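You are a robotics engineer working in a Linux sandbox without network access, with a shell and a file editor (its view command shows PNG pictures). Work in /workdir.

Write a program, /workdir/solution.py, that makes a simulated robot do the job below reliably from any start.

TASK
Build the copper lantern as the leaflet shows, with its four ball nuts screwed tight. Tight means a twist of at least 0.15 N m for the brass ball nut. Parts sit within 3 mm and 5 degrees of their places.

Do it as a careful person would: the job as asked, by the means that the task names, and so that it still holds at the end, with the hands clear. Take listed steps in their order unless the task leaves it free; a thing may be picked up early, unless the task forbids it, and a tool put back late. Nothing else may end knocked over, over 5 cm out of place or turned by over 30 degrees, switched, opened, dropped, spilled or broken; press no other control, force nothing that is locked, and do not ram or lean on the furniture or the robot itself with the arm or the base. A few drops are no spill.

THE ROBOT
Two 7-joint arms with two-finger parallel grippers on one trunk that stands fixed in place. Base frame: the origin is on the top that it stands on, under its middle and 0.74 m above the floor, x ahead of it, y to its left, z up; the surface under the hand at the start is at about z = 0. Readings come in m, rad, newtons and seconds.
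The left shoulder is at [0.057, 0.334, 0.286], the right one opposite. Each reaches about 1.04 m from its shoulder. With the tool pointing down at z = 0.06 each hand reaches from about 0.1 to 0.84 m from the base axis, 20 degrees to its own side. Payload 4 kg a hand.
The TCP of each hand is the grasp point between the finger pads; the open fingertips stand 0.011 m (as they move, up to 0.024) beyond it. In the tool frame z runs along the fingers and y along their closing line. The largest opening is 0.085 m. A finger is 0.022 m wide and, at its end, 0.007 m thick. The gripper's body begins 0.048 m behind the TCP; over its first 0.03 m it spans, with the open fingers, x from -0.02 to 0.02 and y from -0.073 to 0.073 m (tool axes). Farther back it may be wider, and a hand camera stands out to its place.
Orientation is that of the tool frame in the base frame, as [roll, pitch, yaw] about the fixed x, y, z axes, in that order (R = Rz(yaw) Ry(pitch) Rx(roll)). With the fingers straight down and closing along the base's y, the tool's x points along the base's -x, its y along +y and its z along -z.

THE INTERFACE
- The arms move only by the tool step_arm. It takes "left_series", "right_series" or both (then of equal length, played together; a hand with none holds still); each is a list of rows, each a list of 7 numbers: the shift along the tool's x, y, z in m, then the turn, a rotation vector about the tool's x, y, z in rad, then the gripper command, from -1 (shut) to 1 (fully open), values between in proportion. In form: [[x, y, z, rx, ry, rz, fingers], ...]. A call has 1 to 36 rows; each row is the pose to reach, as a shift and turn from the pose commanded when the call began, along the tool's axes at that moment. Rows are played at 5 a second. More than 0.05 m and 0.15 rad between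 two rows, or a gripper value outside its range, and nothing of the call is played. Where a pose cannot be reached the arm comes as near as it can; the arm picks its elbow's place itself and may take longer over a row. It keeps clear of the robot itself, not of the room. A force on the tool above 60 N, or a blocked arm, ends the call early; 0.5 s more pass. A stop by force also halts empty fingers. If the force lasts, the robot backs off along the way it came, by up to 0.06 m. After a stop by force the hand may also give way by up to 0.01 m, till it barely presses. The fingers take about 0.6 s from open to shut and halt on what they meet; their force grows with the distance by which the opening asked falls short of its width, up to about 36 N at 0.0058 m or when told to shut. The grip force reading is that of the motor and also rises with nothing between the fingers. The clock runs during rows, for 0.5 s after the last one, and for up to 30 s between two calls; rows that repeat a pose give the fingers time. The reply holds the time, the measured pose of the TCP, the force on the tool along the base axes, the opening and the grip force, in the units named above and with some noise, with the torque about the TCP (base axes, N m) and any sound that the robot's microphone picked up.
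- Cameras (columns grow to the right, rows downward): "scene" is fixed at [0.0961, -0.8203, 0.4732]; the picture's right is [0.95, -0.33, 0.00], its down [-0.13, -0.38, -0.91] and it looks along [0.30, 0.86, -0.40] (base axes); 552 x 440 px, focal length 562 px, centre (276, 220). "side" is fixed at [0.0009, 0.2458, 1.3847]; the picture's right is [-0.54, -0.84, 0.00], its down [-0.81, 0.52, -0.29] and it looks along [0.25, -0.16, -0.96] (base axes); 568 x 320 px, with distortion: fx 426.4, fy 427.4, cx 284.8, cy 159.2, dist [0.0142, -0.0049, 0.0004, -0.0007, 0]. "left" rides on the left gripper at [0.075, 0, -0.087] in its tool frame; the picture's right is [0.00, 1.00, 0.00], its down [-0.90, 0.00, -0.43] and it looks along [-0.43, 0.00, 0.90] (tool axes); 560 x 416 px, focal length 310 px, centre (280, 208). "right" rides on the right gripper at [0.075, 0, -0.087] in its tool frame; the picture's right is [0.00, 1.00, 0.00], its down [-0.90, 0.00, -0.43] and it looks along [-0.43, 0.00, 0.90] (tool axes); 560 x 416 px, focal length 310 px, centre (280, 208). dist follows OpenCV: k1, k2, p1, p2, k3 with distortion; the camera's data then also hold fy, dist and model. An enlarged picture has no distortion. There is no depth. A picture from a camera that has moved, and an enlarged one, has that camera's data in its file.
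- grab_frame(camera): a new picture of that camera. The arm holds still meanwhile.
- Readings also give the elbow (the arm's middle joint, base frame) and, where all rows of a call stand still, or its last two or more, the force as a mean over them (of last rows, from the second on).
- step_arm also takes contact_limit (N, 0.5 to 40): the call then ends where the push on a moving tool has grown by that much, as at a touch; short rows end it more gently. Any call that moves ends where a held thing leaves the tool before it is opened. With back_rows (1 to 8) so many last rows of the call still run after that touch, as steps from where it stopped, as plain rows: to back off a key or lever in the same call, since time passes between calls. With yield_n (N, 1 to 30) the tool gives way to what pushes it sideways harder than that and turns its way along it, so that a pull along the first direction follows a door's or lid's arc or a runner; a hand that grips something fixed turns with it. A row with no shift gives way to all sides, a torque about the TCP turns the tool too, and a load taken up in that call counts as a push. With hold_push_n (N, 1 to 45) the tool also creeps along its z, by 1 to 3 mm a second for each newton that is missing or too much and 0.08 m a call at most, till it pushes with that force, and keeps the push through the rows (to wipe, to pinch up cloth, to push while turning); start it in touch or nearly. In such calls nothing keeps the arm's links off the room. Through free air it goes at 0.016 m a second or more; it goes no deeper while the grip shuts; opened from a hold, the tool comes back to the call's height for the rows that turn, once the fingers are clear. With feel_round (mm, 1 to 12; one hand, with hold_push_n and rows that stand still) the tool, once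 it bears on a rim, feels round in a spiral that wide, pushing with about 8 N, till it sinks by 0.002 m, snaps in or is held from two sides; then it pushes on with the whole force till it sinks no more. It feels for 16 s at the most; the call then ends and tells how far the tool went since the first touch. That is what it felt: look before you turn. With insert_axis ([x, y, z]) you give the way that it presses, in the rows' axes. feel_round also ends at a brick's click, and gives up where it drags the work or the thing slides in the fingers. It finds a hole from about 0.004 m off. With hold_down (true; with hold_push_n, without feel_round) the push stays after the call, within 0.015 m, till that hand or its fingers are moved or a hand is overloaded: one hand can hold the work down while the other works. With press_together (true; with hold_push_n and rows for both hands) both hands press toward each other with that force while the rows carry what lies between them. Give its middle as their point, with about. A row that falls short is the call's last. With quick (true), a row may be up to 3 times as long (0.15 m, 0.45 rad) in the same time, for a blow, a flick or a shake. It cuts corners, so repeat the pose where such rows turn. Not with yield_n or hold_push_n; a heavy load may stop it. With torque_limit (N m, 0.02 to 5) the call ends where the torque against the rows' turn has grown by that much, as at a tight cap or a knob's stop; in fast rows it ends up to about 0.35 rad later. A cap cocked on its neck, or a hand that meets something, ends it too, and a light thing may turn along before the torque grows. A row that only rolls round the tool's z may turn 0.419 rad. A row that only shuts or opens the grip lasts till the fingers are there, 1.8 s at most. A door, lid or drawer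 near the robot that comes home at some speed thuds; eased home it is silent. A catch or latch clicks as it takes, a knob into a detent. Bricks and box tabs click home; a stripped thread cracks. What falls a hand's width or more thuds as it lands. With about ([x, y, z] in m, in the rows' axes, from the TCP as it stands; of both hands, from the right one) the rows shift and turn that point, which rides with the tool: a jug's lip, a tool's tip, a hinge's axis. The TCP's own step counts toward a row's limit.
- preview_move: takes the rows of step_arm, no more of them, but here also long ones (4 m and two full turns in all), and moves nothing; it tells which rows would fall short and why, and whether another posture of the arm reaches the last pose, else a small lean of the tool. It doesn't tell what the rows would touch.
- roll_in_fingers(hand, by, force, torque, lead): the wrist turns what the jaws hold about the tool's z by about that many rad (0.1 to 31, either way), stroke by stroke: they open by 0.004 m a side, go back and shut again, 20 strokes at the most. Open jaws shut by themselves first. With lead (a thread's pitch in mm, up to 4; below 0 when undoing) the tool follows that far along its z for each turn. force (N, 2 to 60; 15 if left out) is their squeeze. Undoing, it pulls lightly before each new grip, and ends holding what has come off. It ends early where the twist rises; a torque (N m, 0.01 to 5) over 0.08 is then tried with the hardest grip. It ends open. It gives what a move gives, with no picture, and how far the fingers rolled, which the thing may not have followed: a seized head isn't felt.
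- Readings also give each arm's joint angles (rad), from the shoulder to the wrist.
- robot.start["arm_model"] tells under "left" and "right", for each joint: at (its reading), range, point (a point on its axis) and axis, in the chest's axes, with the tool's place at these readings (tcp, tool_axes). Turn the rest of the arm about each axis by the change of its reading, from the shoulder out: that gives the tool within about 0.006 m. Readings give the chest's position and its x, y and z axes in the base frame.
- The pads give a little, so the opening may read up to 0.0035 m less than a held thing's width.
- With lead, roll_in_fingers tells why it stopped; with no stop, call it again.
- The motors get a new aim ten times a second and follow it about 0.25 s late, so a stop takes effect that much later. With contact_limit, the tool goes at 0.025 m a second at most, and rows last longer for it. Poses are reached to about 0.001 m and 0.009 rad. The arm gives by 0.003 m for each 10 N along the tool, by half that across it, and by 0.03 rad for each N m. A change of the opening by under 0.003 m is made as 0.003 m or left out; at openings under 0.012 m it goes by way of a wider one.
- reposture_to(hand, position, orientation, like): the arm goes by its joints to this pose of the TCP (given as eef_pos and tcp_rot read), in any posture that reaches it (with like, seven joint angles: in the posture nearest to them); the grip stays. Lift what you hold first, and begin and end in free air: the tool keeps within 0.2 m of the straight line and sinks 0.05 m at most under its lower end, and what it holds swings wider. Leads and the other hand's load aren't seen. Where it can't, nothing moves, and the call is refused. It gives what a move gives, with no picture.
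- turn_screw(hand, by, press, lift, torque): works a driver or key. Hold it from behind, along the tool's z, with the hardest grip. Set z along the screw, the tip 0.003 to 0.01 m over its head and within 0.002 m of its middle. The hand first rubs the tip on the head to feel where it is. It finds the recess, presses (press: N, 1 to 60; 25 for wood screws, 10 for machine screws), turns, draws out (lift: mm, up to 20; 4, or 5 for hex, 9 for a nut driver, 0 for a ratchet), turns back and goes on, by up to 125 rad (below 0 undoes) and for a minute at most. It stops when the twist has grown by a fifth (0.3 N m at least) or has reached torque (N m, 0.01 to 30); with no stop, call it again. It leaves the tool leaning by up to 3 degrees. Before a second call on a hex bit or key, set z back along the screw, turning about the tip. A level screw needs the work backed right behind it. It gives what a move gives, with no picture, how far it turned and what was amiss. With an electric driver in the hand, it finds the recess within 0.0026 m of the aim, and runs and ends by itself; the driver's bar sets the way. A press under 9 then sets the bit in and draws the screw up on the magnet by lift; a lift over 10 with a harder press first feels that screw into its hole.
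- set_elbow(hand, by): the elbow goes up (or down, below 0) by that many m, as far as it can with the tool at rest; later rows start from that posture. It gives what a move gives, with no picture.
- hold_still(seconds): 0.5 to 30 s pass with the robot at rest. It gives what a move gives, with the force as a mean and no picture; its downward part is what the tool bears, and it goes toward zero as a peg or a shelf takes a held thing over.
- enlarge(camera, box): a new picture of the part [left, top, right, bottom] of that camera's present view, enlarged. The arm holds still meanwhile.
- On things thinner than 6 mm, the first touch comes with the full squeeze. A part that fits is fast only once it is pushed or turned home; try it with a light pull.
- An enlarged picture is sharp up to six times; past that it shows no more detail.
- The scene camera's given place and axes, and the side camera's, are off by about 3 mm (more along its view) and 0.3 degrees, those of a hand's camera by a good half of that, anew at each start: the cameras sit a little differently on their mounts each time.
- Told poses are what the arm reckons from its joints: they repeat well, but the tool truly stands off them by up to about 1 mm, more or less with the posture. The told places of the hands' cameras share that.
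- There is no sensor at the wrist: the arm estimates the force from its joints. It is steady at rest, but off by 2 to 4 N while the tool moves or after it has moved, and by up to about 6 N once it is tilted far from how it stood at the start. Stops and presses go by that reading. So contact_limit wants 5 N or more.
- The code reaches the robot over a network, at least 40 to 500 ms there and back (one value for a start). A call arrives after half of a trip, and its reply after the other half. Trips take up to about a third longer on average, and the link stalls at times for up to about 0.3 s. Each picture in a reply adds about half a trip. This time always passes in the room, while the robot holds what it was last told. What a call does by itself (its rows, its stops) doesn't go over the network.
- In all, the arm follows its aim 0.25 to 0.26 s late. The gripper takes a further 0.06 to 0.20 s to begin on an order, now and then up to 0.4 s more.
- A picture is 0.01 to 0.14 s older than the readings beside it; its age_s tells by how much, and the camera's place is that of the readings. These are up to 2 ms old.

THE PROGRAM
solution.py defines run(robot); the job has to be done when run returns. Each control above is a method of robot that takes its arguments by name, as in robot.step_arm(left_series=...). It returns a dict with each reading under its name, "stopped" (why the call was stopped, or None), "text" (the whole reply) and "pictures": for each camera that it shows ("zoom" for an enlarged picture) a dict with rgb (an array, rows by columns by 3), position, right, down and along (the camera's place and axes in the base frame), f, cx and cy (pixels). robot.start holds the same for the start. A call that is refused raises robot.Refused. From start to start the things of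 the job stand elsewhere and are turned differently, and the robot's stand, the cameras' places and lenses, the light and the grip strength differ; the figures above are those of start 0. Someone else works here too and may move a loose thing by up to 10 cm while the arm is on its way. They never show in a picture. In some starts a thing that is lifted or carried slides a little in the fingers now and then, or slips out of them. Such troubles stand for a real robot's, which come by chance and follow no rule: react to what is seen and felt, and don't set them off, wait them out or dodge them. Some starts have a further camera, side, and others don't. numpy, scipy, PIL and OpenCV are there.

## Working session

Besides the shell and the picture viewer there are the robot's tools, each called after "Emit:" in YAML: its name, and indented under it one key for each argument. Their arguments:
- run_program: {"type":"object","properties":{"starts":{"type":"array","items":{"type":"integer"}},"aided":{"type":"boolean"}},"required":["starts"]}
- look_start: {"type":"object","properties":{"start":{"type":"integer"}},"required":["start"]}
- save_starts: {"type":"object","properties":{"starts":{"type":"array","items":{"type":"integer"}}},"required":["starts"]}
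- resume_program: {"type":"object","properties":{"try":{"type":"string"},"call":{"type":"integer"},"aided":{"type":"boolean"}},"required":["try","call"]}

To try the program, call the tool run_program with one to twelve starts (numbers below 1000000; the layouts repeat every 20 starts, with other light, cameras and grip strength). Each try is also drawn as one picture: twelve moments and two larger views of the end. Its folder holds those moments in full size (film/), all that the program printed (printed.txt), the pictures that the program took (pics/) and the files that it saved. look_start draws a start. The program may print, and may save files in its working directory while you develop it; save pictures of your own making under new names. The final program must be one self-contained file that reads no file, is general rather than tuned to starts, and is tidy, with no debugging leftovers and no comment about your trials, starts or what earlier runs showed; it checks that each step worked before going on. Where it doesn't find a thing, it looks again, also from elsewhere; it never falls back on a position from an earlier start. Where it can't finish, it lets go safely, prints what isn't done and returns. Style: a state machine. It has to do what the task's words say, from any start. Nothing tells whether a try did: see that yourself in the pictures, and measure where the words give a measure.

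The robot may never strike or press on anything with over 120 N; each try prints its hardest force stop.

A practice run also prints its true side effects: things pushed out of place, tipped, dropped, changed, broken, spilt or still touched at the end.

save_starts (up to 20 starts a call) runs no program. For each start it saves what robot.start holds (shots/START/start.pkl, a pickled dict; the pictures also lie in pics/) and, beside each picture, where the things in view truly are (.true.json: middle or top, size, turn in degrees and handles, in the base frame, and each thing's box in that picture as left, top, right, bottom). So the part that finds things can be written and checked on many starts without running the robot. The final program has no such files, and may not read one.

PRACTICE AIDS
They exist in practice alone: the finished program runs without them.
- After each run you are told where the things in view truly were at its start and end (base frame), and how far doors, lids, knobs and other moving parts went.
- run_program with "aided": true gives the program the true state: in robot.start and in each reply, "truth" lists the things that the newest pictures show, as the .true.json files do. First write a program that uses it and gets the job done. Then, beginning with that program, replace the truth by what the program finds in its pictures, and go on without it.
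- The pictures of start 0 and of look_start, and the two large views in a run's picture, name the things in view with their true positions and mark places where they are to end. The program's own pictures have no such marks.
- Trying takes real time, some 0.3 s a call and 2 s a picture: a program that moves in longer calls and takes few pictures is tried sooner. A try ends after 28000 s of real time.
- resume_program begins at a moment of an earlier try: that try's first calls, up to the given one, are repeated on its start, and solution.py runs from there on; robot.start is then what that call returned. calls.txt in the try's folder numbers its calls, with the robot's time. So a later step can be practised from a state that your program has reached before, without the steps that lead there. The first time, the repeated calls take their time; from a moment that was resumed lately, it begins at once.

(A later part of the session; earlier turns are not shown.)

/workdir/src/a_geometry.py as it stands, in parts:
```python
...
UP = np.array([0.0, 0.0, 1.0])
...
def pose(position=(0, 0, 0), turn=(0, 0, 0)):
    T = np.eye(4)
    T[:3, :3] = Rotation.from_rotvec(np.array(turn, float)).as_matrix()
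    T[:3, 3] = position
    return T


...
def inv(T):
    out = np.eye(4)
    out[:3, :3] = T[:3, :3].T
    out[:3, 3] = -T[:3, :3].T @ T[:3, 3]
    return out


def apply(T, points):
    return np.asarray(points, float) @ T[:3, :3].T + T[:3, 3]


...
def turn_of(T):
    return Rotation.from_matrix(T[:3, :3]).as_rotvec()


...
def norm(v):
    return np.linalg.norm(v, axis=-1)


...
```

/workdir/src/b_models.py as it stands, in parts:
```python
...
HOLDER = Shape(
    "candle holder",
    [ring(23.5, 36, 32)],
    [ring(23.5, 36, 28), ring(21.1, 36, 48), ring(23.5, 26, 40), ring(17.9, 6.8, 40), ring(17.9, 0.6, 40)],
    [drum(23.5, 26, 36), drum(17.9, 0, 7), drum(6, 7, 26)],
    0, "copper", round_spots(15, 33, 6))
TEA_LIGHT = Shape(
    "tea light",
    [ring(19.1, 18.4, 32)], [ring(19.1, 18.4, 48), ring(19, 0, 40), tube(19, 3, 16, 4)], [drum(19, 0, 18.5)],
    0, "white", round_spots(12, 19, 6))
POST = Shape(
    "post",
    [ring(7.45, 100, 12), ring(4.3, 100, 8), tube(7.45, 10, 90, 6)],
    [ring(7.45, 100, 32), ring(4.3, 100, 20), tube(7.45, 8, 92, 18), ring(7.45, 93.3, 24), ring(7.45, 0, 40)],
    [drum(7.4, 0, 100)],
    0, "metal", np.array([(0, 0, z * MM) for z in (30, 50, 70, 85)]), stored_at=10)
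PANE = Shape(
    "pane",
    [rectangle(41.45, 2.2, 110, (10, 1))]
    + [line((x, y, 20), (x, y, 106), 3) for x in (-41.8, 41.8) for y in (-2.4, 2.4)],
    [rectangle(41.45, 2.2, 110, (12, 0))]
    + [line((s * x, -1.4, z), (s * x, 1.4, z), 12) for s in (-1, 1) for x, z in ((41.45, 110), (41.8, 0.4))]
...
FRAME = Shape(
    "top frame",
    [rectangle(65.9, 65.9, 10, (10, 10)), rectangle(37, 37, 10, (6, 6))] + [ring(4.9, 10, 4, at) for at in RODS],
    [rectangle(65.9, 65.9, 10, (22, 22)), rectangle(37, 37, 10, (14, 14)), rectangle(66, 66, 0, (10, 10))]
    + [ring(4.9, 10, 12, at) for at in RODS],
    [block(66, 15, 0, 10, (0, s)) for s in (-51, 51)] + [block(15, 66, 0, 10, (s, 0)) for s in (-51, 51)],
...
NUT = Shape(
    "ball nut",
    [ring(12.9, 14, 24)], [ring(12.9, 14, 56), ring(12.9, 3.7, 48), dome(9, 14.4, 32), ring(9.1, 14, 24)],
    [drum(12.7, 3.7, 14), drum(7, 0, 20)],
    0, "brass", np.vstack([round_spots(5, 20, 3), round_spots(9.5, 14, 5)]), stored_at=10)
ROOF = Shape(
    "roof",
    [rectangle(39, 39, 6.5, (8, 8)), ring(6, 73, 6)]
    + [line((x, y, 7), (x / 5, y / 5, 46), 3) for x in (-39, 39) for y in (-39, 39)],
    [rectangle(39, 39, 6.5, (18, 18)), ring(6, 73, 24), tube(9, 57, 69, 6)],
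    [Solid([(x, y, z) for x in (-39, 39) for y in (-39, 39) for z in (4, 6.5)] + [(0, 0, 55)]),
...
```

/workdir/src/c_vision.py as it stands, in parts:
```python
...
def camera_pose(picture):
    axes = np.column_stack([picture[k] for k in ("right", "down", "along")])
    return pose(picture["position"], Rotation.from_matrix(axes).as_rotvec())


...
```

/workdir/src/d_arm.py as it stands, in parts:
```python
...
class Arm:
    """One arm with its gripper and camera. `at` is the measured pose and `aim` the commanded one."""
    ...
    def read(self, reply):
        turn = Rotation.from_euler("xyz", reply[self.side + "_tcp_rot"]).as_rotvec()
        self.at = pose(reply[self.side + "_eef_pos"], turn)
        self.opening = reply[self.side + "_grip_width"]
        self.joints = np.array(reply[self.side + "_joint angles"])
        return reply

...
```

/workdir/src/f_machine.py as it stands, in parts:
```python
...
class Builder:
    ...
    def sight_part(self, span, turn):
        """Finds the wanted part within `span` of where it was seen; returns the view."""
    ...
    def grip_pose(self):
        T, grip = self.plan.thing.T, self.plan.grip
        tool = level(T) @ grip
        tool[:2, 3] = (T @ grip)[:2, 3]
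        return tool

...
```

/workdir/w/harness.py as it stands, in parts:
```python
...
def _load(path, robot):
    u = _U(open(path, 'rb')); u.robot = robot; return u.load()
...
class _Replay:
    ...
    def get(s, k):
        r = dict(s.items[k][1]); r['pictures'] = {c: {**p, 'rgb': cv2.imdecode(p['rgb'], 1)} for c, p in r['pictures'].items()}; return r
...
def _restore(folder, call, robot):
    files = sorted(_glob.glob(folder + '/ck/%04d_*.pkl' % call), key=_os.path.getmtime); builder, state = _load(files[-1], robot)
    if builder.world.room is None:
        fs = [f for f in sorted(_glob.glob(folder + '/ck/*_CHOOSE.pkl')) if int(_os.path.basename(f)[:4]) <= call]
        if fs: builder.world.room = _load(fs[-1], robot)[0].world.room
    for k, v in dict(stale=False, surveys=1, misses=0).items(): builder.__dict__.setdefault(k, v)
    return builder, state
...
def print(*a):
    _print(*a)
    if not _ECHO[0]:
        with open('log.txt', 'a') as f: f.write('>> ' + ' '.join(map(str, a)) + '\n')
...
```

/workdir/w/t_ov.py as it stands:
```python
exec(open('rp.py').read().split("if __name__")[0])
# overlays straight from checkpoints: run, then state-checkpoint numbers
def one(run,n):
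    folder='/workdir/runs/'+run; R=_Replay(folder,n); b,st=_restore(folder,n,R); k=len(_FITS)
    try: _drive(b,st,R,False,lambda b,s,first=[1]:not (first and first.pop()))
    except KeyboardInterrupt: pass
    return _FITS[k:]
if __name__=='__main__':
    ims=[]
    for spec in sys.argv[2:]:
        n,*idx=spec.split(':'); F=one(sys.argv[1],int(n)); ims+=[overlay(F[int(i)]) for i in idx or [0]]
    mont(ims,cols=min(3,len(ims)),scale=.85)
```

```bash
cd /workdir/w; cat > po.py <<'EOF'
"""po.py run side first last: poses"""
import sys,pickle,numpy as np
from scipy.spatial.transform import Rotation
np.set_printoptions(precision=1,suppress=True,linewidth=200)
run,side,a,b=sys.argv[1],sys.argv[2],int(sys.argv[3]),int(sys.argv[4]); f=open('/workdir/runs/'+run+'/rec.pkl','rb')
try:
    while True:
        k,name,r=pickle.load(f)
        if a<=k<=b and side+'_eef_pos' in r:
            R=Rotation.from_euler('xyz',r[side+'_tcp_rot']).as_matrix()
            print(k,name[:6],'%.1f'%r['clock'],np.array(r[side+'_eef_pos'])*1e3,'z-axis',R[:2,2]*1e3,'h %.3f'%np.arctan2(R[0,1],-R[1,1]),'w %.1f'%(r[side+'_grip_width']*1e3),'F',r[side+'_ft_force'],r[side+'_grasp_force'],(r['stopped'] or '')[:40])
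except EOFError: pass
EOF
python3 po.py 012_start6 right 208 225; python3 po.py 012_start6 right 263 283; python3 t_ov.py 012_start6 211 216:0 266 271:0:1 284:0 >/dev/null
```

```text
209 step_a 489.6 [214.5 157.  266.2] z-axis [2.5 0.3] h 0.787 w 30.8 F [-0.5, 0.5, -0.8] 0.0 
210 step_a 497.6 [214.5 155.9 100.4] z-axis [2.5 0.3] h 0.787 w 30.8 F [-0.7, 1.1, 1.1] 0.0 
211 step_a 498.8 [214.5 156.  100.7] z-axis [2.5 0.3] h 0.787 w 30.8 F [-0.7, 1.2, 1.1] 0.0 
213 step_a 500.8 [215.9 156.8 101.1] z-axis [2.5 0.3] h 0.787 w 30.8 F [-1.4, 0.8, 0.3] 0.1 
214 step_a 502.8 [215.9 156.8 101.1] z-axis [2.5 0.3] h 0.787 w 15.2 F [-1.4, 0.8, 0.5] 41.6 
215 step_a 505.6 [215.5 157.1 266.2] z-axis [2.5 0.3] h 0.787 w 15.2 F [-0.4, 1.1, -1.2] 42.0 
216 step_a 509.1 [ 332.  -133.4  266.5] z-axis [-2.5 -1.8] h 0.819 w 15.2 F [-0.2, 3.1, -0.8] 42.1 
219 step_a 512.1 [ 330.8 -133.6  266.3] z-axis [-2.5 -1.8] h 0.819 w 15.2 F [0.2, 2.1, -1.0] 42.4 
220 step_a 513.7 [ 330.8 -134.6  266.2] z-axis [-2.5 -1.8] h 0.819 w 15.2 F [0.3, 2.1, -0.1] 41.6 
221 step_a 515.3 [ 330.8 -134.6  266.2] z-axis [-2.5 -1.8] h 0.819 w 15.2 F [0.4, 2.0, -0.2] 42.2 
222 step_a 517.9 [ 331.3 -134.3  242. ] z-axis [-2.5 -1.8] h 0.819 w 15.2 F [-0.7, 0.6, 0.9] 41.7 
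223 step_a 525.9 [ 332.2 -133.9  119.8] z-axis [-1.8 -1.1] h 0.817 w 15.2 F [3.2, 1.2, 2.1] 41.9 
224 step_a 528.0 [ 332.1 -133.8  117.2] z-axis [-2.5 -1.8] h 0.817 w 15.2 F [3.5, 1.4, 1.9] 41.5 stopped in row 7 (right hand): the force
264 step_a 610.8 [ 289.1 -255.6  277. ] z-axis [ 7.  -1.5] h 0.011 w 19.9 F [0.7, 0.8, 0.4] 0.1 
265 step_a 618.8 [ 288.8 -255.2  107.7] z-axis [4.  0.5] h 0.011 w 19.9 F [-0.7, 1.4, 1.1] 0.2 
266 step_a 620.0 [ 288.9 -255.2  107.8] z-axis [ 4.  -1.5] h 0.011 w 19.9 F [-0.7, 1.4, 1.2] 0.1 
268 step_a 622.1 [ 289.9 -255.   107.6] z-axis [4.  0.5] h 0.011 w 19.9 F [-1.3, 1.5, 0.6] 0.0 
269 step_a 624.1 [ 289.9 -255.1  107.6] z-axis [ 4.  -1.5] h 0.011 w 4.7 F [-1.3, 1.4, 0.6] 39.5 
270 step_a 627.1 [ 289.4 -255.2  276.8] z-axis [ 4.  -1.5] h 0.011 w 4.7 F [0.6, 0.9, -2.4] 39.5 
271 step_a 629.8 [ 280.3 -135.8  277.2] z-axis [4.  1.7] h 0.023 w 4.7 F [-0.5, 0.0, -0.4] 39.3 
274 step_a 632.7 [ 280.5 -135.8  277. ] z-axis [-14.    0.1] h 0.023 w 4.7 F [-0.4, 0.5, -1.3] 39.2 
275 step_a 634.3 [ 280.5 -135.8  277. ] z-axis [-14.    0.1] h 0.023 w 4.7 F [-0.3, 0.5, -1.4] 39.3 
276 step_a 635.9 [ 279.4 -134.9  277.4] z-axis [-14.    0.1] h 0.023 w 4.7 F [1.2, 1.0, -0.9] 39.6 
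277 step_a 643.3 [ 280.7 -135.4  132.8] z-axis [-14.    0.1] h 0.023 w 4.7 F [-0.2, 1.3, -0.4] 39.2 
278 step_a 644.8 [ 279.6 -135.5  132.5] z-axis [-14.    0.1] h 0.023 w 4.7 F [0.2, 1.5, 0.0] 39.0 
280 step_a 647.1 [ 280.6 -135.3  132.5] z-axis [-14.    0.1] h 0.023 w 4.7 F [-0.9, 1.5, -1.0] 39.4 
281 step_a 648.8 [ 279.7 -135.5  133. ] z-axis [-14.    0.1] h 0.023 w 4.7 F [0.1, 1.4, -1.0] 38.7 
282 step_a 651.6 [ 279.8 -135.9  126.6] z-axis [-18.  -1.] h 0.022 w 4.7 F [0.4, 1.6, 2.2] 39.6 stopped in row 10 (right hand): the forc
283 step_a 654.5 [ 279.6 -135.5  276.8] z-axis [-16.   -0.9] h 0.022 w 4.7 F [0.1, 1.6, -1.1] 39.9 
```

View /workdir/w/a.png

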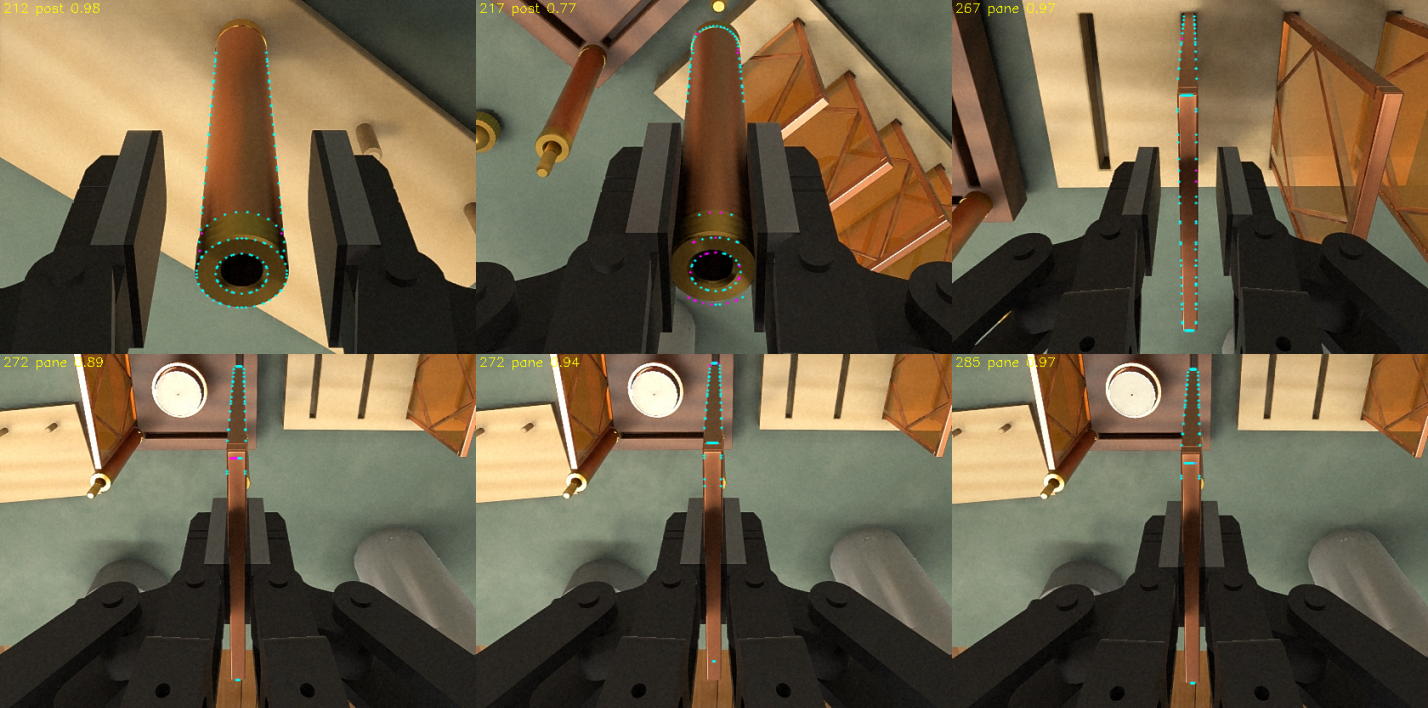

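```bash
cd /workdir/w; cat > t1.py <<'EOF'
exec(open('t_ov.py').read().split("\nif __name__")[0])
for n in (211,266):
    folder='/workdir/runs/012_start6'; R=_Replay(folder,n); b,st=_restore(folder,n,R); _ROBOT[0]=R; arm=b.plan.arm
    print('aim',arm.aim[:3,3]*1e3,'at',arm.at[:3,3]*1e3,'T',b.plan.thing.T[:3,3]*1e3)
    v=b.sight_part(.004,.04); print('T',b.plan.thing.T[:3,3]*1e3,'gp',b.grip_pose()[:3,3]*1e3,'view',v.tool[:3,3]*1e3, turn_of(inv(v.tool)@arm.at)*1e3)
    print(arm.lens.error[:3,3]*1e3,turn_of(arm.lens.error)*1e3, arm.lens.mount[:3,3]*1e3)
print(R.items[266][1]['text'])
R=_Replay(folder,0)
for a in b.arms:
  for k in sorted(R.items):
    r=R.items[k][1]
    if R.items[k][0]=='enlarge' and k%9==0:
        p=r['pictures']['zoom']; j=max(i for i in R.items if i<k and a.side+'_eef_pos' in R.items[i][1]); a.read(R.items[j][1]); m=inv(a.at)@camera_pose(p)
        if norm(m[:3,3])<.13: print(a.side,k,m[:3,3]*1e3,turn_of(inv(a.lens.mount)@m)*1e3,p.get('age_s'))
EOF
python3 t1.py | cut -c1-200 | head -60
```

```text
aim [214.81 156.31 100.92] at [214.5 156.  100.7] T [214.75 156.42   9.94]
  #212 locate post 0.98/134 d [-0.22  0.23 -0.29] [ 1.2   0.52 -0.  ]
T [214.76 156.11  10.23] gp [214.81 156.   101.21] view [213.13 155.28 100.8 ] [-1.81  3.97 -0.27]
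[ 0.88  0.45 -0.23] [-0.17  1.4   0.36] [ 75.62  -0.23 -87.65]
aim [ 288.09 -255.64  107.28] at [ 288.9 -255.2  107.8] T [ 288.09 -255.51    5.4 ]
  #267 locate pane 0.97/104 d [ 0.05  0.38 -0.78] [-2.6  -0.99 -2.24]
T [ 288.15 -255.89    6.19] gp [ 288.25 -255.62  108.07] view [ 287.3  -255.7   107.84] [-0.94  3.83 -1.6 ]
[ 0.88  0.45 -0.23] [-0.17  1.4   0.36] [ 75.62  -0.23 -87.65]
clock: 620.0
left_eef_pos: [0.3303, 0.5503, 0.3792]
left_tcp_rot: [3.14, -0.004, -1.372]
left_ft_force: [1.6, 0.4, 0.3]
left_mean force: [1.62, 0.16, 0.31]
left_torque: [0.0, 0.23, -0.07]
left_grip_width: 0.0207
left_grasp_force: 0.0
left_joint angles: [-0.581, 0.084, 0.119, 1.539, -0.012, 1.524, 2.073]
left_elbow: [0.087, 0.3541, 0.7052]
right_eef_pos: [0.2889, -0.2552, 0.1078]
right_tcp_rot: [3.14, -0.004, 0.011]
right_ft_force: [-0.7, 1.4, 1.2]
right_mean force: [-0.72, 1.37, 1.17]
right_torque: [-0.25, -0.06, 0.23]
right_grip_width: 0.0199
right_grasp_force: 0.1
right_joint angles: [-0.323, 0.325, -0.773, 2.416, 0.459, 0.534, -0.815]
right_elbow: [0.1809, -0.378, 0.6861]
right joints allow a turn about the tool's z of: [4.538, -5.236]
chest position: [-0.0001, -0.0002, 0.2857]
chest axes: [[1.0, 0.0, 0.0], [0.0, 1.0, 0.0], [0.0, 0.0, 1.0]]
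left 63 [ 74.36   0.63 -87.82] [-5.05 -1.84  0.71] 0.036
left 117 [ 75.57   0.33 -87.65] [-4.35  0.71  1.5 ] 0.05
left 234 [ 75.61  -0.58 -87.7 ] [-1.13 -0.49 -0.18] 0.031
left 243 [ 75.58  -0.47 -87.63] [-2.03 -0.01  0.62] 0.04
right 27 [ 75.65  -0.25 -87.3 ] [-1.15 -0.49  0.27] 0.018
right 126 [ 74.47  -0.8  -87.98] [-1.46  0.02 -1.11] 0.032
right 135 [ 74.85  -0.56 -87.4 ] [-1.31 -1.29 -0.39] 0.047
right 225 [ 74.39  -0.45 -87.42] [-3.73 -1.04 -0.45] 0.037
right 279 [ 74.4   -0.1  -87.55] [-5.21  0.21  0.01] 0.019
right 342 [ 74.41  -0.12 -87.45] [-3.93 -1.17  0.17] 0.029
right 387 [ 74.54   0.19 -87.52] [-4.64 -0.6   0.26] 0.045
```

```bash
cd /workdir/w; cat > t1.py <<'EOF'
exec(open('t_ov.py').read().split("\nif __name__")[0])
for run in ('012_start6','012_start1','012_start3','012_start0'):
  R=_Replay('/workdir/runs/'+run,0); print(run)
  for side in ('left','right'):
    a=Arm(R,side); out=[]
    nom=pose((.075,0,-.087),Rotation.from_matrix(np.column_stack([(0,1,0),(-np.cos(.4451),0,-np.sin(.4451)),(-np.sin(.4451),0,np.cos(.4451))])).as_rotvec())
    for k in sorted(R.items):
        r=R.items[k][1]
        if side+'_eef_pos' in r: a.read(r)
        if R.items[k][0]=='enlarge':
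            C=camera_pose(r['pictures']['zoom']); m=inv(a.at)@C
            if norm(m[:3,3])<.13: out.append((a.at.copy(),C))
    # C = W(at) @ nom @ E ; W: world shift + turn about the tcp
    def res(x): return np.concatenate([np.r_[D[:3,3]*1e3,turn_of(D)*1e2] for at,C in out for D in [inv(C)@pose(at[:3,3]+x[:3],x[3:6])@pose(-at[:3,3])@at@nom@pose(x[6:9],x[9:])]]+[x*10])
    x=least_squares(res,np.zeros(12),x_scale=1e-3).x; r=res(x)[:-12].reshape(-1,6)
    print(' ',side,len(out),'world',x[:3]*1e3,x[3:6]*1e3,'cam',x[6:9]*1e3,x[9:]*1e3,'rms',r[:,:3].std(0),r[:,3:].std(0)*10)
EOF
python3 t1.py | cut -c1-220
```

```text
012_start6
  left 42 world [-0.64 -0.43  7.36] [ 0.48  1.45 -0.01] cam [ 0.01 -2.94  5.93] [ 0.35 -0.35  0.68] rms [0.18 0.16 0.16] [0.78 0.72 0.57]
  right 65 world [-0.85 -0.25  0.91] [0.36 1.35 0.27] cam [-0.02 -0.28  0.35] [ 0.04 -0.56  0.59] rms [0.17 0.17 0.16] [0.79 0.63 0.63]
012_start1
  left 63 world [-0.33 -0.41  1.64] [-0.06  0.42  0.72] cam [ 0.02 -0.51  0.86] [ 0.4   0.49 -0.81] rms [0.17 0.15 0.14] [0.67 0.63 0.72]
  right 26 world [-0.54 -0.31 -0.01] [ 0.18  1.53 -3.7 ] cam [-0.32  0.16 -0.48] [ 0.35  2.48 -4.45] rms [0.13 0.16 0.15] [0.59 0.6  0.41]
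012_start3
  left 60 world [ 0.3  -0.39  0.51] [ 0.51 -0.25 -0.48] cam [-0.07 -0.01 -0.15] [ 0.01  0.71 -1.17] rms [0.15 0.17 0.14] [0.63 0.59 0.61]
  right 142 world [ 0.09 -0.55 -0.13] [ 0.82 -0.16 -1.29] cam [-0.11  0.16 -0.5 ] [ 0.45  0.93 -1.98] rms [0.16 0.16 0.14] [0.71 0.55 0.61]
012_start0
  left 96 world [-0.67  0.09  6.04] [-1.35  0.2  -5.87] cam [-0.45 -2.39  4.79] [ 0.31  2.56 -5.22] rms [0.17 0.17 0.16] [0.61 0.69 0.73]
  right 53 world [-0.5   0.32  0.75] [-1.48  0.29  3.57] cam [ 0.19 -0.13  0.15] [ 0.45 -1.41  3.32] rms [0.15 0.16 0.13] [0.64 0.53 0.59]
```

```bash
cd /workdir/w; cat > t_slide.py <<'EOF'
exec(open('t_ov.py').read().split("\nif __name__")[0])
NAMES={HOLDER:'holder',TEA_LIGHT:'light',POST:'post',PANE:'pane',FRAME:'frame',NUT:'nut',ROOF:'roof'}
for run in sys.argv[1:]:
    folder='/workdir/runs/'+run; R=_Replay(folder,0); out=[]
    for f in sorted(glob.glob(folder+'/ck/*_ALIGN.pkl')):
        n=int(os.path.basename(f)[:4]); b,s=_load(f,R); arm=b.plan.arm; sh=b.job.shape
        r=R.items.get(n+1,(0,{}))[1]
        if not r.get('truth'): continue
        want=apply(arm.at@inv(b.plan.grip),UP*{NUT:.0115,TEA_LIGHT:.0095}.get(sh,sh.height/2))
        ts=[t for t in r['truth'] if t['name'].endswith(NAMES[sh])]
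        if not ts: continue
        t=min(ts,key=lambda t:norm(np.array(t['centre'])-want)); d=arm.at[:3,:3].T@(np.array(t['centre'])-want)*1e3
        if norm(d)>2.2 or t['tilt']>1: out.append('#%d %s (%.0f,%.0f,%.0f) t%d'%(n,NAMES[sh],*d,t['tilt']))
    g=[]
    for k in (3,5,20,22):
        ks=[j for j in sorted(R.items) if R.items[j][0]=='enlarge']; im=R.get(ks[{3:0,5:1,20:5,22:6}[k]])['pictures']['zoom']['rgb']; sm=cv2.GaussianBlur(im.astype(np.float32),(0,0),.8); p=(sm[:-3]+(sm[1:-2]+sm[2:-1])/2+sm[3:])/3; g.append(np.percentile(norm(p[:,1:]-p[:,:-1]),35))
    print(run,'grain',np.array(g),'|',' '.join(out))
EOF
python3 t_slide.py 012_start{0..7}
```

```text
012_start0 grain [0.6  0.66 0.84 0.86] | #308 pane (-3,-0,2) t0 #394 pane (-0,-0,-4) t0 #511 nut (1,-1,1) t22 #515 nut (2,-0,3) t17 #522 nut (1,-0,5) t16 #529 nut (1,0,6) t15 #537 nut (1,-0,7) t14
012_start1 grain [0.49 0.49 0.98 1.05] | #290 pane (3,0,-3) t0 #304 pane (3,-0,-3) t0 #316 pane (4,0,-3) t0 #321 pane (3,0,-3) t3
012_start2 grain [0.88 0.92 0.67 0.68] | #260 pane (0,1,6) t0 #285 pane (-3,1,2) t0 #309 pane (1,-0,-4) t0 #422 pane (-4,0,1) t0 #428 pane (-3,0,1) t0 #436 pane (-3,-0,2) t0 #442 pane (-3,-0,1) t0 #463 pane (-3,-0,2) t0
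012_start3 grain [0.51 0.45 0.53 0.62] | #68 holder (-2,0,6) t1 #292 pane (1,0,-1) t2 #300 pane (2,0,-1) t6 #303 pane (2,1,-2) t5 #370 pane (1,-0,8) t0 #426 nut (-38,48,174) t0 #490 nut (3,0,0) t0
012_start4 grain [0.95 1.01 0.57 0.57] | #522 nut (-89,51,39) t0 #603 nut (1,0,-0) t2 #628 nut (1,-0,-1) t3
012_start5 grain [0.95 1.   0.68 0.7 ] | #348 pane (-3,0,1) t0 #465 nut (-72,70,40) t0
012_start6 grain [1.   1.01 1.01 1.09] | 
012_start7 grain [0.58 0.59 0.53 0.56] | #249 pane (-2,-0,2) t0
```

```bash
cd /workdir/w; ctx(){ n=$(grep -B400 -m1 "$2" ../runs/012_start$1/log.txt | grep -o '#[0-9]*' | tail -1 | tr -d '#'); echo "== $1 $2 @$n"; python3 lg.py 012_start$1 $((n-$3)) $((n+$4)); }; ctx 0 "held thing left" 9 22;  ctx 2 "tea light is not" 5 20; ctx 6 "post is not" 3 18; ctx 4 "ball nut is not" 5 3; ctx 5 "roof is not" 6 60
```

```text
== 0 held thing left @244
#235 t=468 APPROACH pane left cost 0.5 lean 0 [326.7 -121.6 5.9]
 #237 l pane 0.97/116 [-0.0 -1.9 0.1] [0 0 8]
#240 t=481 GRASP
 #241 l pane 0.95/112 [0.1 0.7 -0.3] [-6 -0 -13]
#243 t=484 CARRY
 #244 row 8 (left hand): the held thing left the tool; the commanded pose is now the measured one
>> CARRY: left arm: stopped in row 8 (left hand): the held thing left the tool; the commanded pose is now the measured one
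#244 t=486 RECOVER
#246 t=489 SURVEY
 #266 fit lantern 0.75/2225 [0.1 -0.3 -0.2] [0 0 -0]
 #266 fit lantern 0.76/2224 [0.0 -0.0 -0.0] [0 -0 0]
 #266 fit lantern 0.73/2207 [0.0 -0.0 -0.0] [0 -0 0]
 #266 fit lantern 0.73/2212 [-0.0 -0.0 -0.0] [0 -0 0]
 #266 fit lantern 0.73/2234 [0.0 -0.0 -0.0] [0 -0 0]
#266 t=526 CHOOSE
== 2 tea light is not @98
 #94 l tea light 0.96/108 [-1.0 0.4 -0.2] [-0 -0 0]  TRUE light(380,-100,10 y113 t0)
#97 t=265 GRASP
 #98 l tea light 0.31/108 [-0.1 3.3 -0.0] [-0 0 -0]  TRUE light(334,-129,10 y114 t0)
>> GRASP: the tea light is not where it was
#98 t=265 RECOVER
#100 t=270 SURVEY
== 6 post is not @105
#102 t=247 APPROACH post right cost 0.5 lean 0 [400.8 -741.6 10.1]
 #105 l post 0.46/158 [10.8 0.4 -0.0] [-0 0 -0]
>> APPROACH: the post is not where it was
#105 t=256 RECOVER
#106 t=258 SURVEY
== 4 ball nut is not @392
 #388 l ball nut 0.94/153 [-0.6 -0.0 0.1] [-0 -0 0]
#391 t=921 GRASP
 #392 l ball nut 0.08/144 [1.6 4.1 -0.0] [0 0 -0]
>> GRASP: the ball nut is not where it was
#392 t=921 RECOVER
#394 t=926 SURVEY
== 5 roof is not @522
#516 t=2167 APPROACH roof right cost 0.0 lean 0 [479.8 -246.5 0.3]
 #518 l roof 0.96/158 [-0.4 -1.0 -1.7] [1 -3 -0]
#521 t=2182 GRASP
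 #522 l roof 0.03/102 [-0.9 -2.2 0.] [0 -0 -37]  TRUE roof(554,-217,37 y168 t0)
>> GRASP: the roof is not where it was
#522 t=2182 RECOVER
#524 t=2186 SURVEY
 #546 fit lantern 0.75/1947 [-1.1 -0.3 -0.3] [1 -0 -1]
 #546 fit lantern 0.78/1914 [0.0 0.1 -0.1] [0 -0 1]
 #546 fit lantern 0.78/1914 [0.0 0.1 -0.1] [0 -0 1]
 #546 fit lantern 0.78/1914 [0.0 0.1 -0.1] [0 -0 1]
 #546 fit lantern 0.78/1914 [0.0 0.1 -0.1] [0 -0 1]
#546 t=2229 CHOOSE
#547 t=2229 APPROACH roof right cost 0.0 lean 0 [552.6 -217.2 0.6]
 #549 l roof 0.95/158 [0.4 -0.2 -1.3] [0 -2 -13]
#552 t=2250 GRASP
 #553 l roof 0.87/117 [-0.0 0.0 1.] [2 -1 -0]
#555 t=2254 CARRY
#557 t=2261 ALIGN
 #558 fit roof 0.83/100 [-0.4 -0.2 0.1] [5 -4 0]  TRUE roof(196,-76,210 y162 t0)
 #558 l roof 0.96/98 [-0.4 -0.0 -4.6] [2 -23 0]
 #559 l lantern 0.84/377 [-0.1 0.6 -0.3] [1 0 -1]
#563 t=2269 INSERT
 #564 row 17 (right hand): touch
 touched True at -0.3 mm
 #565 l lantern 0.84/319 [-0.0 -0.0 -0.2] [0 0 -0]  TRUE roof(197,-76,165 y163 t0)
#565 t=2274 RELEASE
#567 t=2277 CHECK
 #569 l lantern 0.89/370 [0.2 -0.3 0.1] [0 0 0]
 #570 l roof 0.96/149 [-0.4 -0.3 -0.0] [-0 -10 -2]
 #570 l roof 0.98/149 [-0.9 -0.4 5.2] [0 -13 -0]
 off [-0.3 -0.1 0.0] 0.010860949954575597
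#570 t=2279 CHOOSE
#570 t=2279 INSPECT
>> The lantern is built.
```

```bash
cd /workdir/w; python3 po.py 012_start0 left 243 245; python3 lg.py 012_start0 470 516 | grep -v "CHOOSE\|RECOVER"; echo ======4;  python3 lg.py 012_start4 415 640 "roll|>>|touched|APPR|off|TRUE" | head -60
```

```text
243 step_a 484.4 [ 328.1 -120.1  107.5] z-axis [1.7 3.7] h 0.082 w 4.8 F [-3.2, 1.5, 0.5] 33.1 
244 step_a 486.4 [ 327.3 -119.5  207.4] z-axis [ 2.  -0.2] h 0.082 w 0.0 F [-1.4, 0.5, -1.3] 29.2 stopped in row 8 (left hand): the held t
245 step_a 488.2 [ 327.3 -119.7  207.4] z-axis [ 2.  -0.2] h 0.082 w 20.8 F [-1.5, -1.0, -1.6] 0.1 
 #471 l ball nut 0.99/150 [-0.1 -0.0 0.2] [-0 -0 -0]
#474 t=1136 GRASP
 #475 l ball nut 0.98/142 [-0.4 0.0 -0.1] [-0 -0 0]
#476 t=1138 CARRY
#478 t=1145 ALIGN
 #479 fit ball nut 0.98/92 [1.0 0.1 0.3] [-1 1 -0]  TRUE nut(272,101,187 y-100 t1)
 #479 l ball nut 0.98/92 [1.0 0.1 -2.6] [-1 0 -0]
 #480 l lantern 0.78/455 [0.1 -0.3 0.4] [2 -0 5]
#485 t=1153 INSERT
 #486 row 13 (left hand): touch
 touched True at -0.2 mm
 #487 l lantern 0.82/332 [-0.9 0.4 0.7] [0 1 -13]  TRUE pane(321,110,69 y9 t0) nut(270,102,154 y-100 t0)
#487 t=1156 SCREW
 #488 roll_in_fingers: fingers rolled: 16.755 | strokes: 6
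 #489 roll_in_fingers: fingers rolled: 15.708 | strokes: 6
 #490 roll_in_fingers: fingers rolled: 5.725 | strokes: 4 | stopped: TORQUE
 #491 roll_in_fingers: fingers rolled: 1.047 | strokes: 3 | stopped: TORQUE
#491 t=1353 RELEASE
#493 t=1356 CHECK
 #495 l lantern 0.65/331 [-3.4 0.9 1.1] [-0 -3 5]  TRUE base(329,59,73 y99 t0) light(328,60,57 y-113 t0) pane(380,67,69 y-81 t0) post(372,119,76 y-81 t0) frame(328,59,131 y-81 t0) nut(270,103,148 y-139 t0)
 #496 l ball nut 0.95/145 [2.9 -0.2 -1.6] [3 -1 0]
 #496 l ball nut 0.97/146 [3.3 -0.2 2.6] [6 0 0]
 off [-2.4 1.7 1.6] 0.003689097768882997
>> CHECK: the ball nut sits 3 mm off its place
#500 t=1372 APPROACH ball nut right cost 2.6 lean 0 [270.3 102.3 134.9]
 #503 l ball nut 0.92/145 [-1.6 -0.4 -0.4] [0 -0 -0]
#505 t=1383 GRASP
 #506 l ball nut 0.97/143 [0.1 0.0 -0.4] [-0 0 0]
#508 t=1386 CARRY
#511 t=1393 ALIGN
 #512 fit ball nut 0.48/95 [0.3 0.3 0.8] [-1 11 -0]  TRUE base(340,-4,94 y153 t22) holder(333,-14,61 y-116 t22) light(337,-8,78 y-56 t22) post(366,-71,113 y-25 t22) pane(388,-30,87 y64 t23) post(408,16,75 y-26 t22) pane(362,41,70 y-27 t26) post(274,-23,119 y-2
 #512 l ball nut 0.73/99 [-4.1 0.5 3.6] [-2 -105 -0]
 #513 l lantern 0.22/405 [-0.1 -10.8 0.1] [-0 -0 63]
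>> ALIGN: the lantern is not where it was
#513 t=1393 PUT_BACK
#513 t=1393 CARRY
#515 t=1399 ALIGN
 #516 fit ball nut 0.61/100 [-0.0 -0.0 1.4] [-0 25 -0]  TRUE base(305,63,92 y96 t17) holder(296,66,59 y-172 t17) light(302,65,76 y-114 t17) post(261,5,104 y-82 t17) pane(310,9,83 y8 t18) post(361,19,76 y-83 t17) pane(357,71,74 y-84 t20) post(250,107,115 y-83 t
 #516 l ball nut 0.67/99 [1.6 0.1 -2.3] [-1 172 -0]
======4
#415 t=970 APPROACH ball nut right cost 1.5 lean 0 [248.4 -113.3 -0.2]
 #426 fit ball nut 0.99/94 [-0.4 -0.3 -0.2] [2 5 -0]  TRUE nut(290,16,187 y163 t0)
 touched True at -1.4 mm
 #433 l lantern 0.83/357 [0.0 0.0 0.2] [-0 3 1]  TRUE nut(289,15,154 y162 t0)
 #434 roll_in_fingers: fingers rolled: 16.406 | strokes: 6
 #435 roll_in_fingers: fingers rolled: 12.566 | strokes: 5
 #436 roll_in_fingers: fingers rolled: 8.762 | strokes: 6 | stopped: TORQUE
 #437 roll_in_fingers: fingers rolled: 2.007 | strokes: 5
 #438 roll_in_fingers: fingers rolled: 8.046 | strokes: 7
 #439 roll_in_fingers: fingers rolled: 0.017 | strokes: 2 | stopped: TORQUE
 #440 roll_in_fingers: fingers rolled: 2.007 | strokes: 4
 #441 roll_in_fingers: fingers rolled: 2.321 | strokes: 4 | stopped: TORQUE
 #442 roll_in_fingers: fingers rolled: 1.571 | strokes: 4 | stopped: TORQUE
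 #446 l lantern 0.89/378 [2.3 1.9 0.6] [1 2 3]  TRUE base(342,61,73 y-95 t0) holder(343,62,38 y-89 t0) light(342,62,57 y-163 t0) post(286,14,76 y-102 t0) pane(338,10,69 y-4 t0) post(390,6,76 y-103 t0) pane(346,113,69 y-5 t0) post(295,118,76 y-104 t0) pane(394,
 off [-0.5 -0.0 0.1] 0.001861658424981094
#453 t=1434 APPROACH ball nut left cost 1.5 lean 0 [437.5 379.0 0.1]
 #464 fit ball nut 1.00/96 [-0.8 -0.4 0.0] [2 1 -0]  TRUE nut(400,108,188 y-93 t0)
 touched True at -1.0 mm
 #473 l lantern 0.89/293 [0.2 0.0 0.5] [-2 -1 4]  TRUE nut(399,109,154 y-93 t0)
 #474 roll_in_fingers: fingers rolled: 16.406 | strokes: 6
 #475 roll_in_fingers: fingers rolled: 15.708 | strokes: 6
 #476 roll_in_fingers: fingers rolled: 5.812 | strokes: 4 | stopped: TORQUE
 #477 roll_in_fingers: fingers rolled: 2.007 | strokes: 3
 #478 roll_in_fingers: fingers rolled: 0.017 | strokes: 2 | stopped: TORQUE
 #479 roll_in_fingers: fingers rolled: 2.007 | strokes: 2
 #480 roll_in_fingers: fingers rolled: 5.829 | strokes: 9 | stopped: TORQUE
 #481 roll_in_fingers: fingers rolled: 2.007 | strokes: 3
 #482 roll_in_fingers: fingers rolled: 6.685 | strokes: 5 | stopped: TORQUE
 #483 roll_in_fingers: fingers rolled: 2.007 | strokes: 2
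 #484 roll_in_fingers: fingers rolled: 1.588 | strokes: 3 | stopped: TORQUE
 #485 roll_in_fingers: fingers rolled: 2.007 | strokes: 3
 #486 roll_in_fingers: fingers rolled: 1.292 | strokes: 3 | stopped: TORQUE
 #487 roll_in_fingers: fingers rolled: 2.007 | strokes: 3
 #488 roll_in_fingers: fingers rolled: 7.871 | strokes: 6 | stopped: the grip shut on nothing
>> SCREW: the ball nut does not come tight
#512 t=2077 APPROACH ball nut right cost 1.5 lean 0 [105.5 103.5 -0.1]
 touched True at 2.2 mm
 #533 roll_in_fingers: fingers rolled: 16.232 | strokes: 6
 #534 roll_in_fingers: fingers rolled: 12.566 | strokes: 5
 #535 roll_in_fingers: fingers rolled: 12.566 | strokes: 5
 #536 roll_in_fingers: fingers rolled: 3.857 | strokes: 5 | stopped: TORQUE
 #537 roll_in_fingers: fingers rolled: 2.007 | strokes: 3
 #538 roll_in_fingers: fingers rolled: 0.035 | strokes: 2 | stopped: TORQUE
 #539 roll_in_fingers: fingers rolled: 2.007 | strokes: 3
 #540 roll_in_fingers: fingers rolled: 7.679 | strokes: 9 | stopped: TORQUE
 #541 roll_in_fingers: fingers rolled: 2.007 | strokes: 2
 #542 roll_in_fingers: fingers rolled: 4.538 | strokes: 8
 #543 roll_in_fingers: fingers rolled: 0.035 | strokes: 2 | stopped: TORQUE
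 #544 roll_in_fingers: fingers rolled: 2.007 | strokes: 3
 #545 roll_in_fingers: fingers rolled: 13.265 | strokes: 5
>> SCREW: the ball nut does not come tight
#573 t=2729 APPROACH ball nut right cost 1.6 lean 0 [195.4 84.5 0.0]
 #583 fit ball nut 0.95/92 [0.4 -0.3 0.] [1 6 0]  TRUE nut(278,106,187 y-98 t1)
>> ALIGN: the ball nut met something on its way down
>> ALIGN: the ball nut met something on its way down
>> ALIGN: the ball nut met something on its way down
 #604 fit ball nut 0.96/92 [-0.0 -0.0 -0.2] [1 -14 0]  TRUE nut(195,85,186 y-13 t2)
 touched True at 0.1 mm
#613 t=2822 APPROACH ball nut right cost 1.6 lean 0 [195.7 84.1 0.0]
>> ALIGN: the ball nut met something on its way down
```

```bash
cd /workdir/w; python3 lg.py 012_start3 52 82 | grep -v "t=[0-9]* \(CARRY\|GRASP\|RECOVER\|INSERT\)"; python3 lg.py 012_start3 368 384 "fit|l pane|touched|>>"; echo; python3 lg.py 012_start2 258 292 "fit|l pane|touched|>>|APPR|off"; for s in 3 5; do python3 lg.py 012_start$s 400 700 "roll" | sed 's/roll_in_fingers: fingers rolled://; s/| strokes://; s/| stopped://' | tr '\n' ';'; echo; done;  python3 lg.py 012_start3 395 700 ">>|APPROACH b|l lantern 0.[0-6]"
```

```text
 #53 l candle holder 0.98/140 [0.0 0.5 0.2] [-0 -0 -0]
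#57 t=164 ALIGN
 #58 fit candle holder 0.99/95 [-0.7 -0.5 -0.0] [-1 -1 -0]  TRUE holder(261,-221,193 y-54 t0)
 #58 l candle holder 0.99/95 [-0.2 -0.5 -2.9] [-0 -2 -0]
 #59 l lantern 0.97/302 [-0.2 -0.2 0.9] [-0 -3 -0]
 #64 l lantern 0.91/193 [0.7 -0.7 -0.4] [0 -1 1]  TRUE holder(261,-220,44 y-50 t1)
 #66 row 10 (right hand): touch
 touched True at 5.8 mm
>> INSERT: the candle holder stopped 6 mm above its seat
#68 t=185 ALIGN
 #69 fit candle holder 0.74/98 [-0.5 0.0 0.6] [-1 8 -0]  TRUE holder(262,-221,187 y-50 t1)
 #69 l candle holder 0.97/106 [-2.2 0.0 2.7] [-1 15 -0]
 #70 l lantern 0.95/300 [-0.7 0.7 0.5] [-0 1 -0]
 #73 l lantern 0.94/194 [0.6 -0.6 -0.5] [0 -1 0]  TRUE holder(261,-222,49 y-50 t0)
 #75 row 16 (right hand): touch
 touched True at -0.4 mm
 #76 l lantern 0.89/190 [-0. 0.0 -0.2] [-0 -0 -0]  TRUE holder(263,-222,38 y-50 t0)
#76 t=201 RELEASE
#78 t=206 CHECK
 #80 l lantern 0.97/364 [-0.6 0.5 0.2] [-1 1 -0]
 #81 l candle holder 0.98/128 [0.4 -0.4 0.0] [-1 -2 -0]
 #81 l candle holder 0.97/128 [-0.4 -0.4 5.0] [-2 -4 -0]
 off [0.4 -0.5 0.0] 0.002845606351811015
#81 t=207 CHOOSE
#82 t=207 APPROACH tea light right cost 1.9 lean 0 [539.8 -620.7 -0.6]
 #371 fit pane 0.79/61 [2.3 -0.8 -0.9] [5 16 -2]  TRUE pane(210,-221,222 y89 t0)
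 #371 l pane 1.00/63 [1. -0.6 5.3] [0 5 -5]
 touched True at 0.6 mm

 #261 fit pane 0.95/65 [1.8 -0.3 1.0] [3 16 0]  TRUE pane(378,7,224 y-1 t0)
 #261 l pane 1.00/67 [1.5 -0.2 -1.8] [2 -11 -0]
 touched True at 4.4 mm
 #274 l pane 1.00/82 [0.4 0.7 1.6] [-6 23 2]
 #274 l pane 1.00/81 [-6.5 0.4 8.3] [-2 -50 1]
 off [-0.8 -0.4 -1.7] 0.024054086783596437
#275 t=654 APPROACH pane left cost 0.5 lean 0 [215.2 -46.7 5.8]
 #277 l pane 0.99/116 [0.1 0.5 -0.1] [-1 -0 0]
 #281 l pane 0.95/103 [2.3 -0.0 -1.4] [2 -2 -4]
 #286 fit pane 0.97/65 [-1.0 -0.2 0.8] [1 0 -1]  TRUE pane(375,111,228 y0 t0)
 #286 l pane 1.00/64 [-2.1 -0.1 3.1] [0 -9 -0]
 touched True at -0.1 mm
 #435  15.708  6; #436  9.163  6; #437  9.791  6; #438  3.473  4  TORQUE; #439  0.367  2  TORQUE; #465  15.359  6; #466  15.708  6; #467  6.946  5  TORQUE; #468  2.007  3; #469  0.035  2  TORQUE; #470  0.995  4  TORQUE; #521  15.184  6; #522  15.708  6; #523  6.946  5  TORQUE; #524  1.1  4  TORQUE;
 #409  16.232  6; #410  12.566  5; #411  8.849  5  TORQUE; #412  2.007  4; #413  0.035  2  TORQUE; #414  2.007  3; #415  0.035  2  TORQUE; #416  0.017  2  TORQUE; #439  15.184  6; #440  15.708  6; #441  6.964  5  TORQUE; #442  2.007  2; #443  1.169  4  TORQUE; #444  2.007  2; #445  2.094  6  TORQUE; #446  1.065  3  TORQUE; #474  16.406  6; #475  15.708  6; #476  12.566  6; #477  3.019  4  TORQUE; #478  0.384  2  TORQUE; #502  16.057  6; #503  15.708  6; #504  8.447  8; #505  0.035  2  TORQUE; #506  2.007  2; #507  1.169  5  TORQUE; #508  1.361  4  TORQUE;
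#416 t=891 APPROACH ball nut left cost 1.5 lean 0 [238.0 121.6 0.8]
#447 t=1195 APPROACH ball nut right cost 3.1 lean 0 [201.5 -92.9 9.9]
#479 t=1493 APPROACH ball nut left cost 7.5 lean -20 staging [98.0 -253.6 0.1]
#503 t=1554 APPROACH ball nut right cost 1.5 lean 0 [260. 160. 0.]
>> CHOOSE: neither arm can move the ball nut
#555 t=1853 APPROACH ball nut right cost 64.3 lean 0 [543.4 -211.4 -0.1]
>> APPROACH: the ball nut is not where it was
>> CHOOSE: neither arm can move the ball nut
#604 t=1963 APPROACH ball nut right cost 64.3 lean 0 [537.3 -185.2 0.0]
>> APPROACH: the ball nut is not where it was
>> CHOOSE: neither arm can move the ball nut
#655 t=2085 APPROACH ball nut right cost 7.3 lean -10 staging [280.1 -107.0 9.8]
>> APPROACH: the ball nut is not where it was
>> CHOOSE: neither arm can move the ball nut
>> Not done: 1 x ball nut
>> Not done: 1 x roof
```

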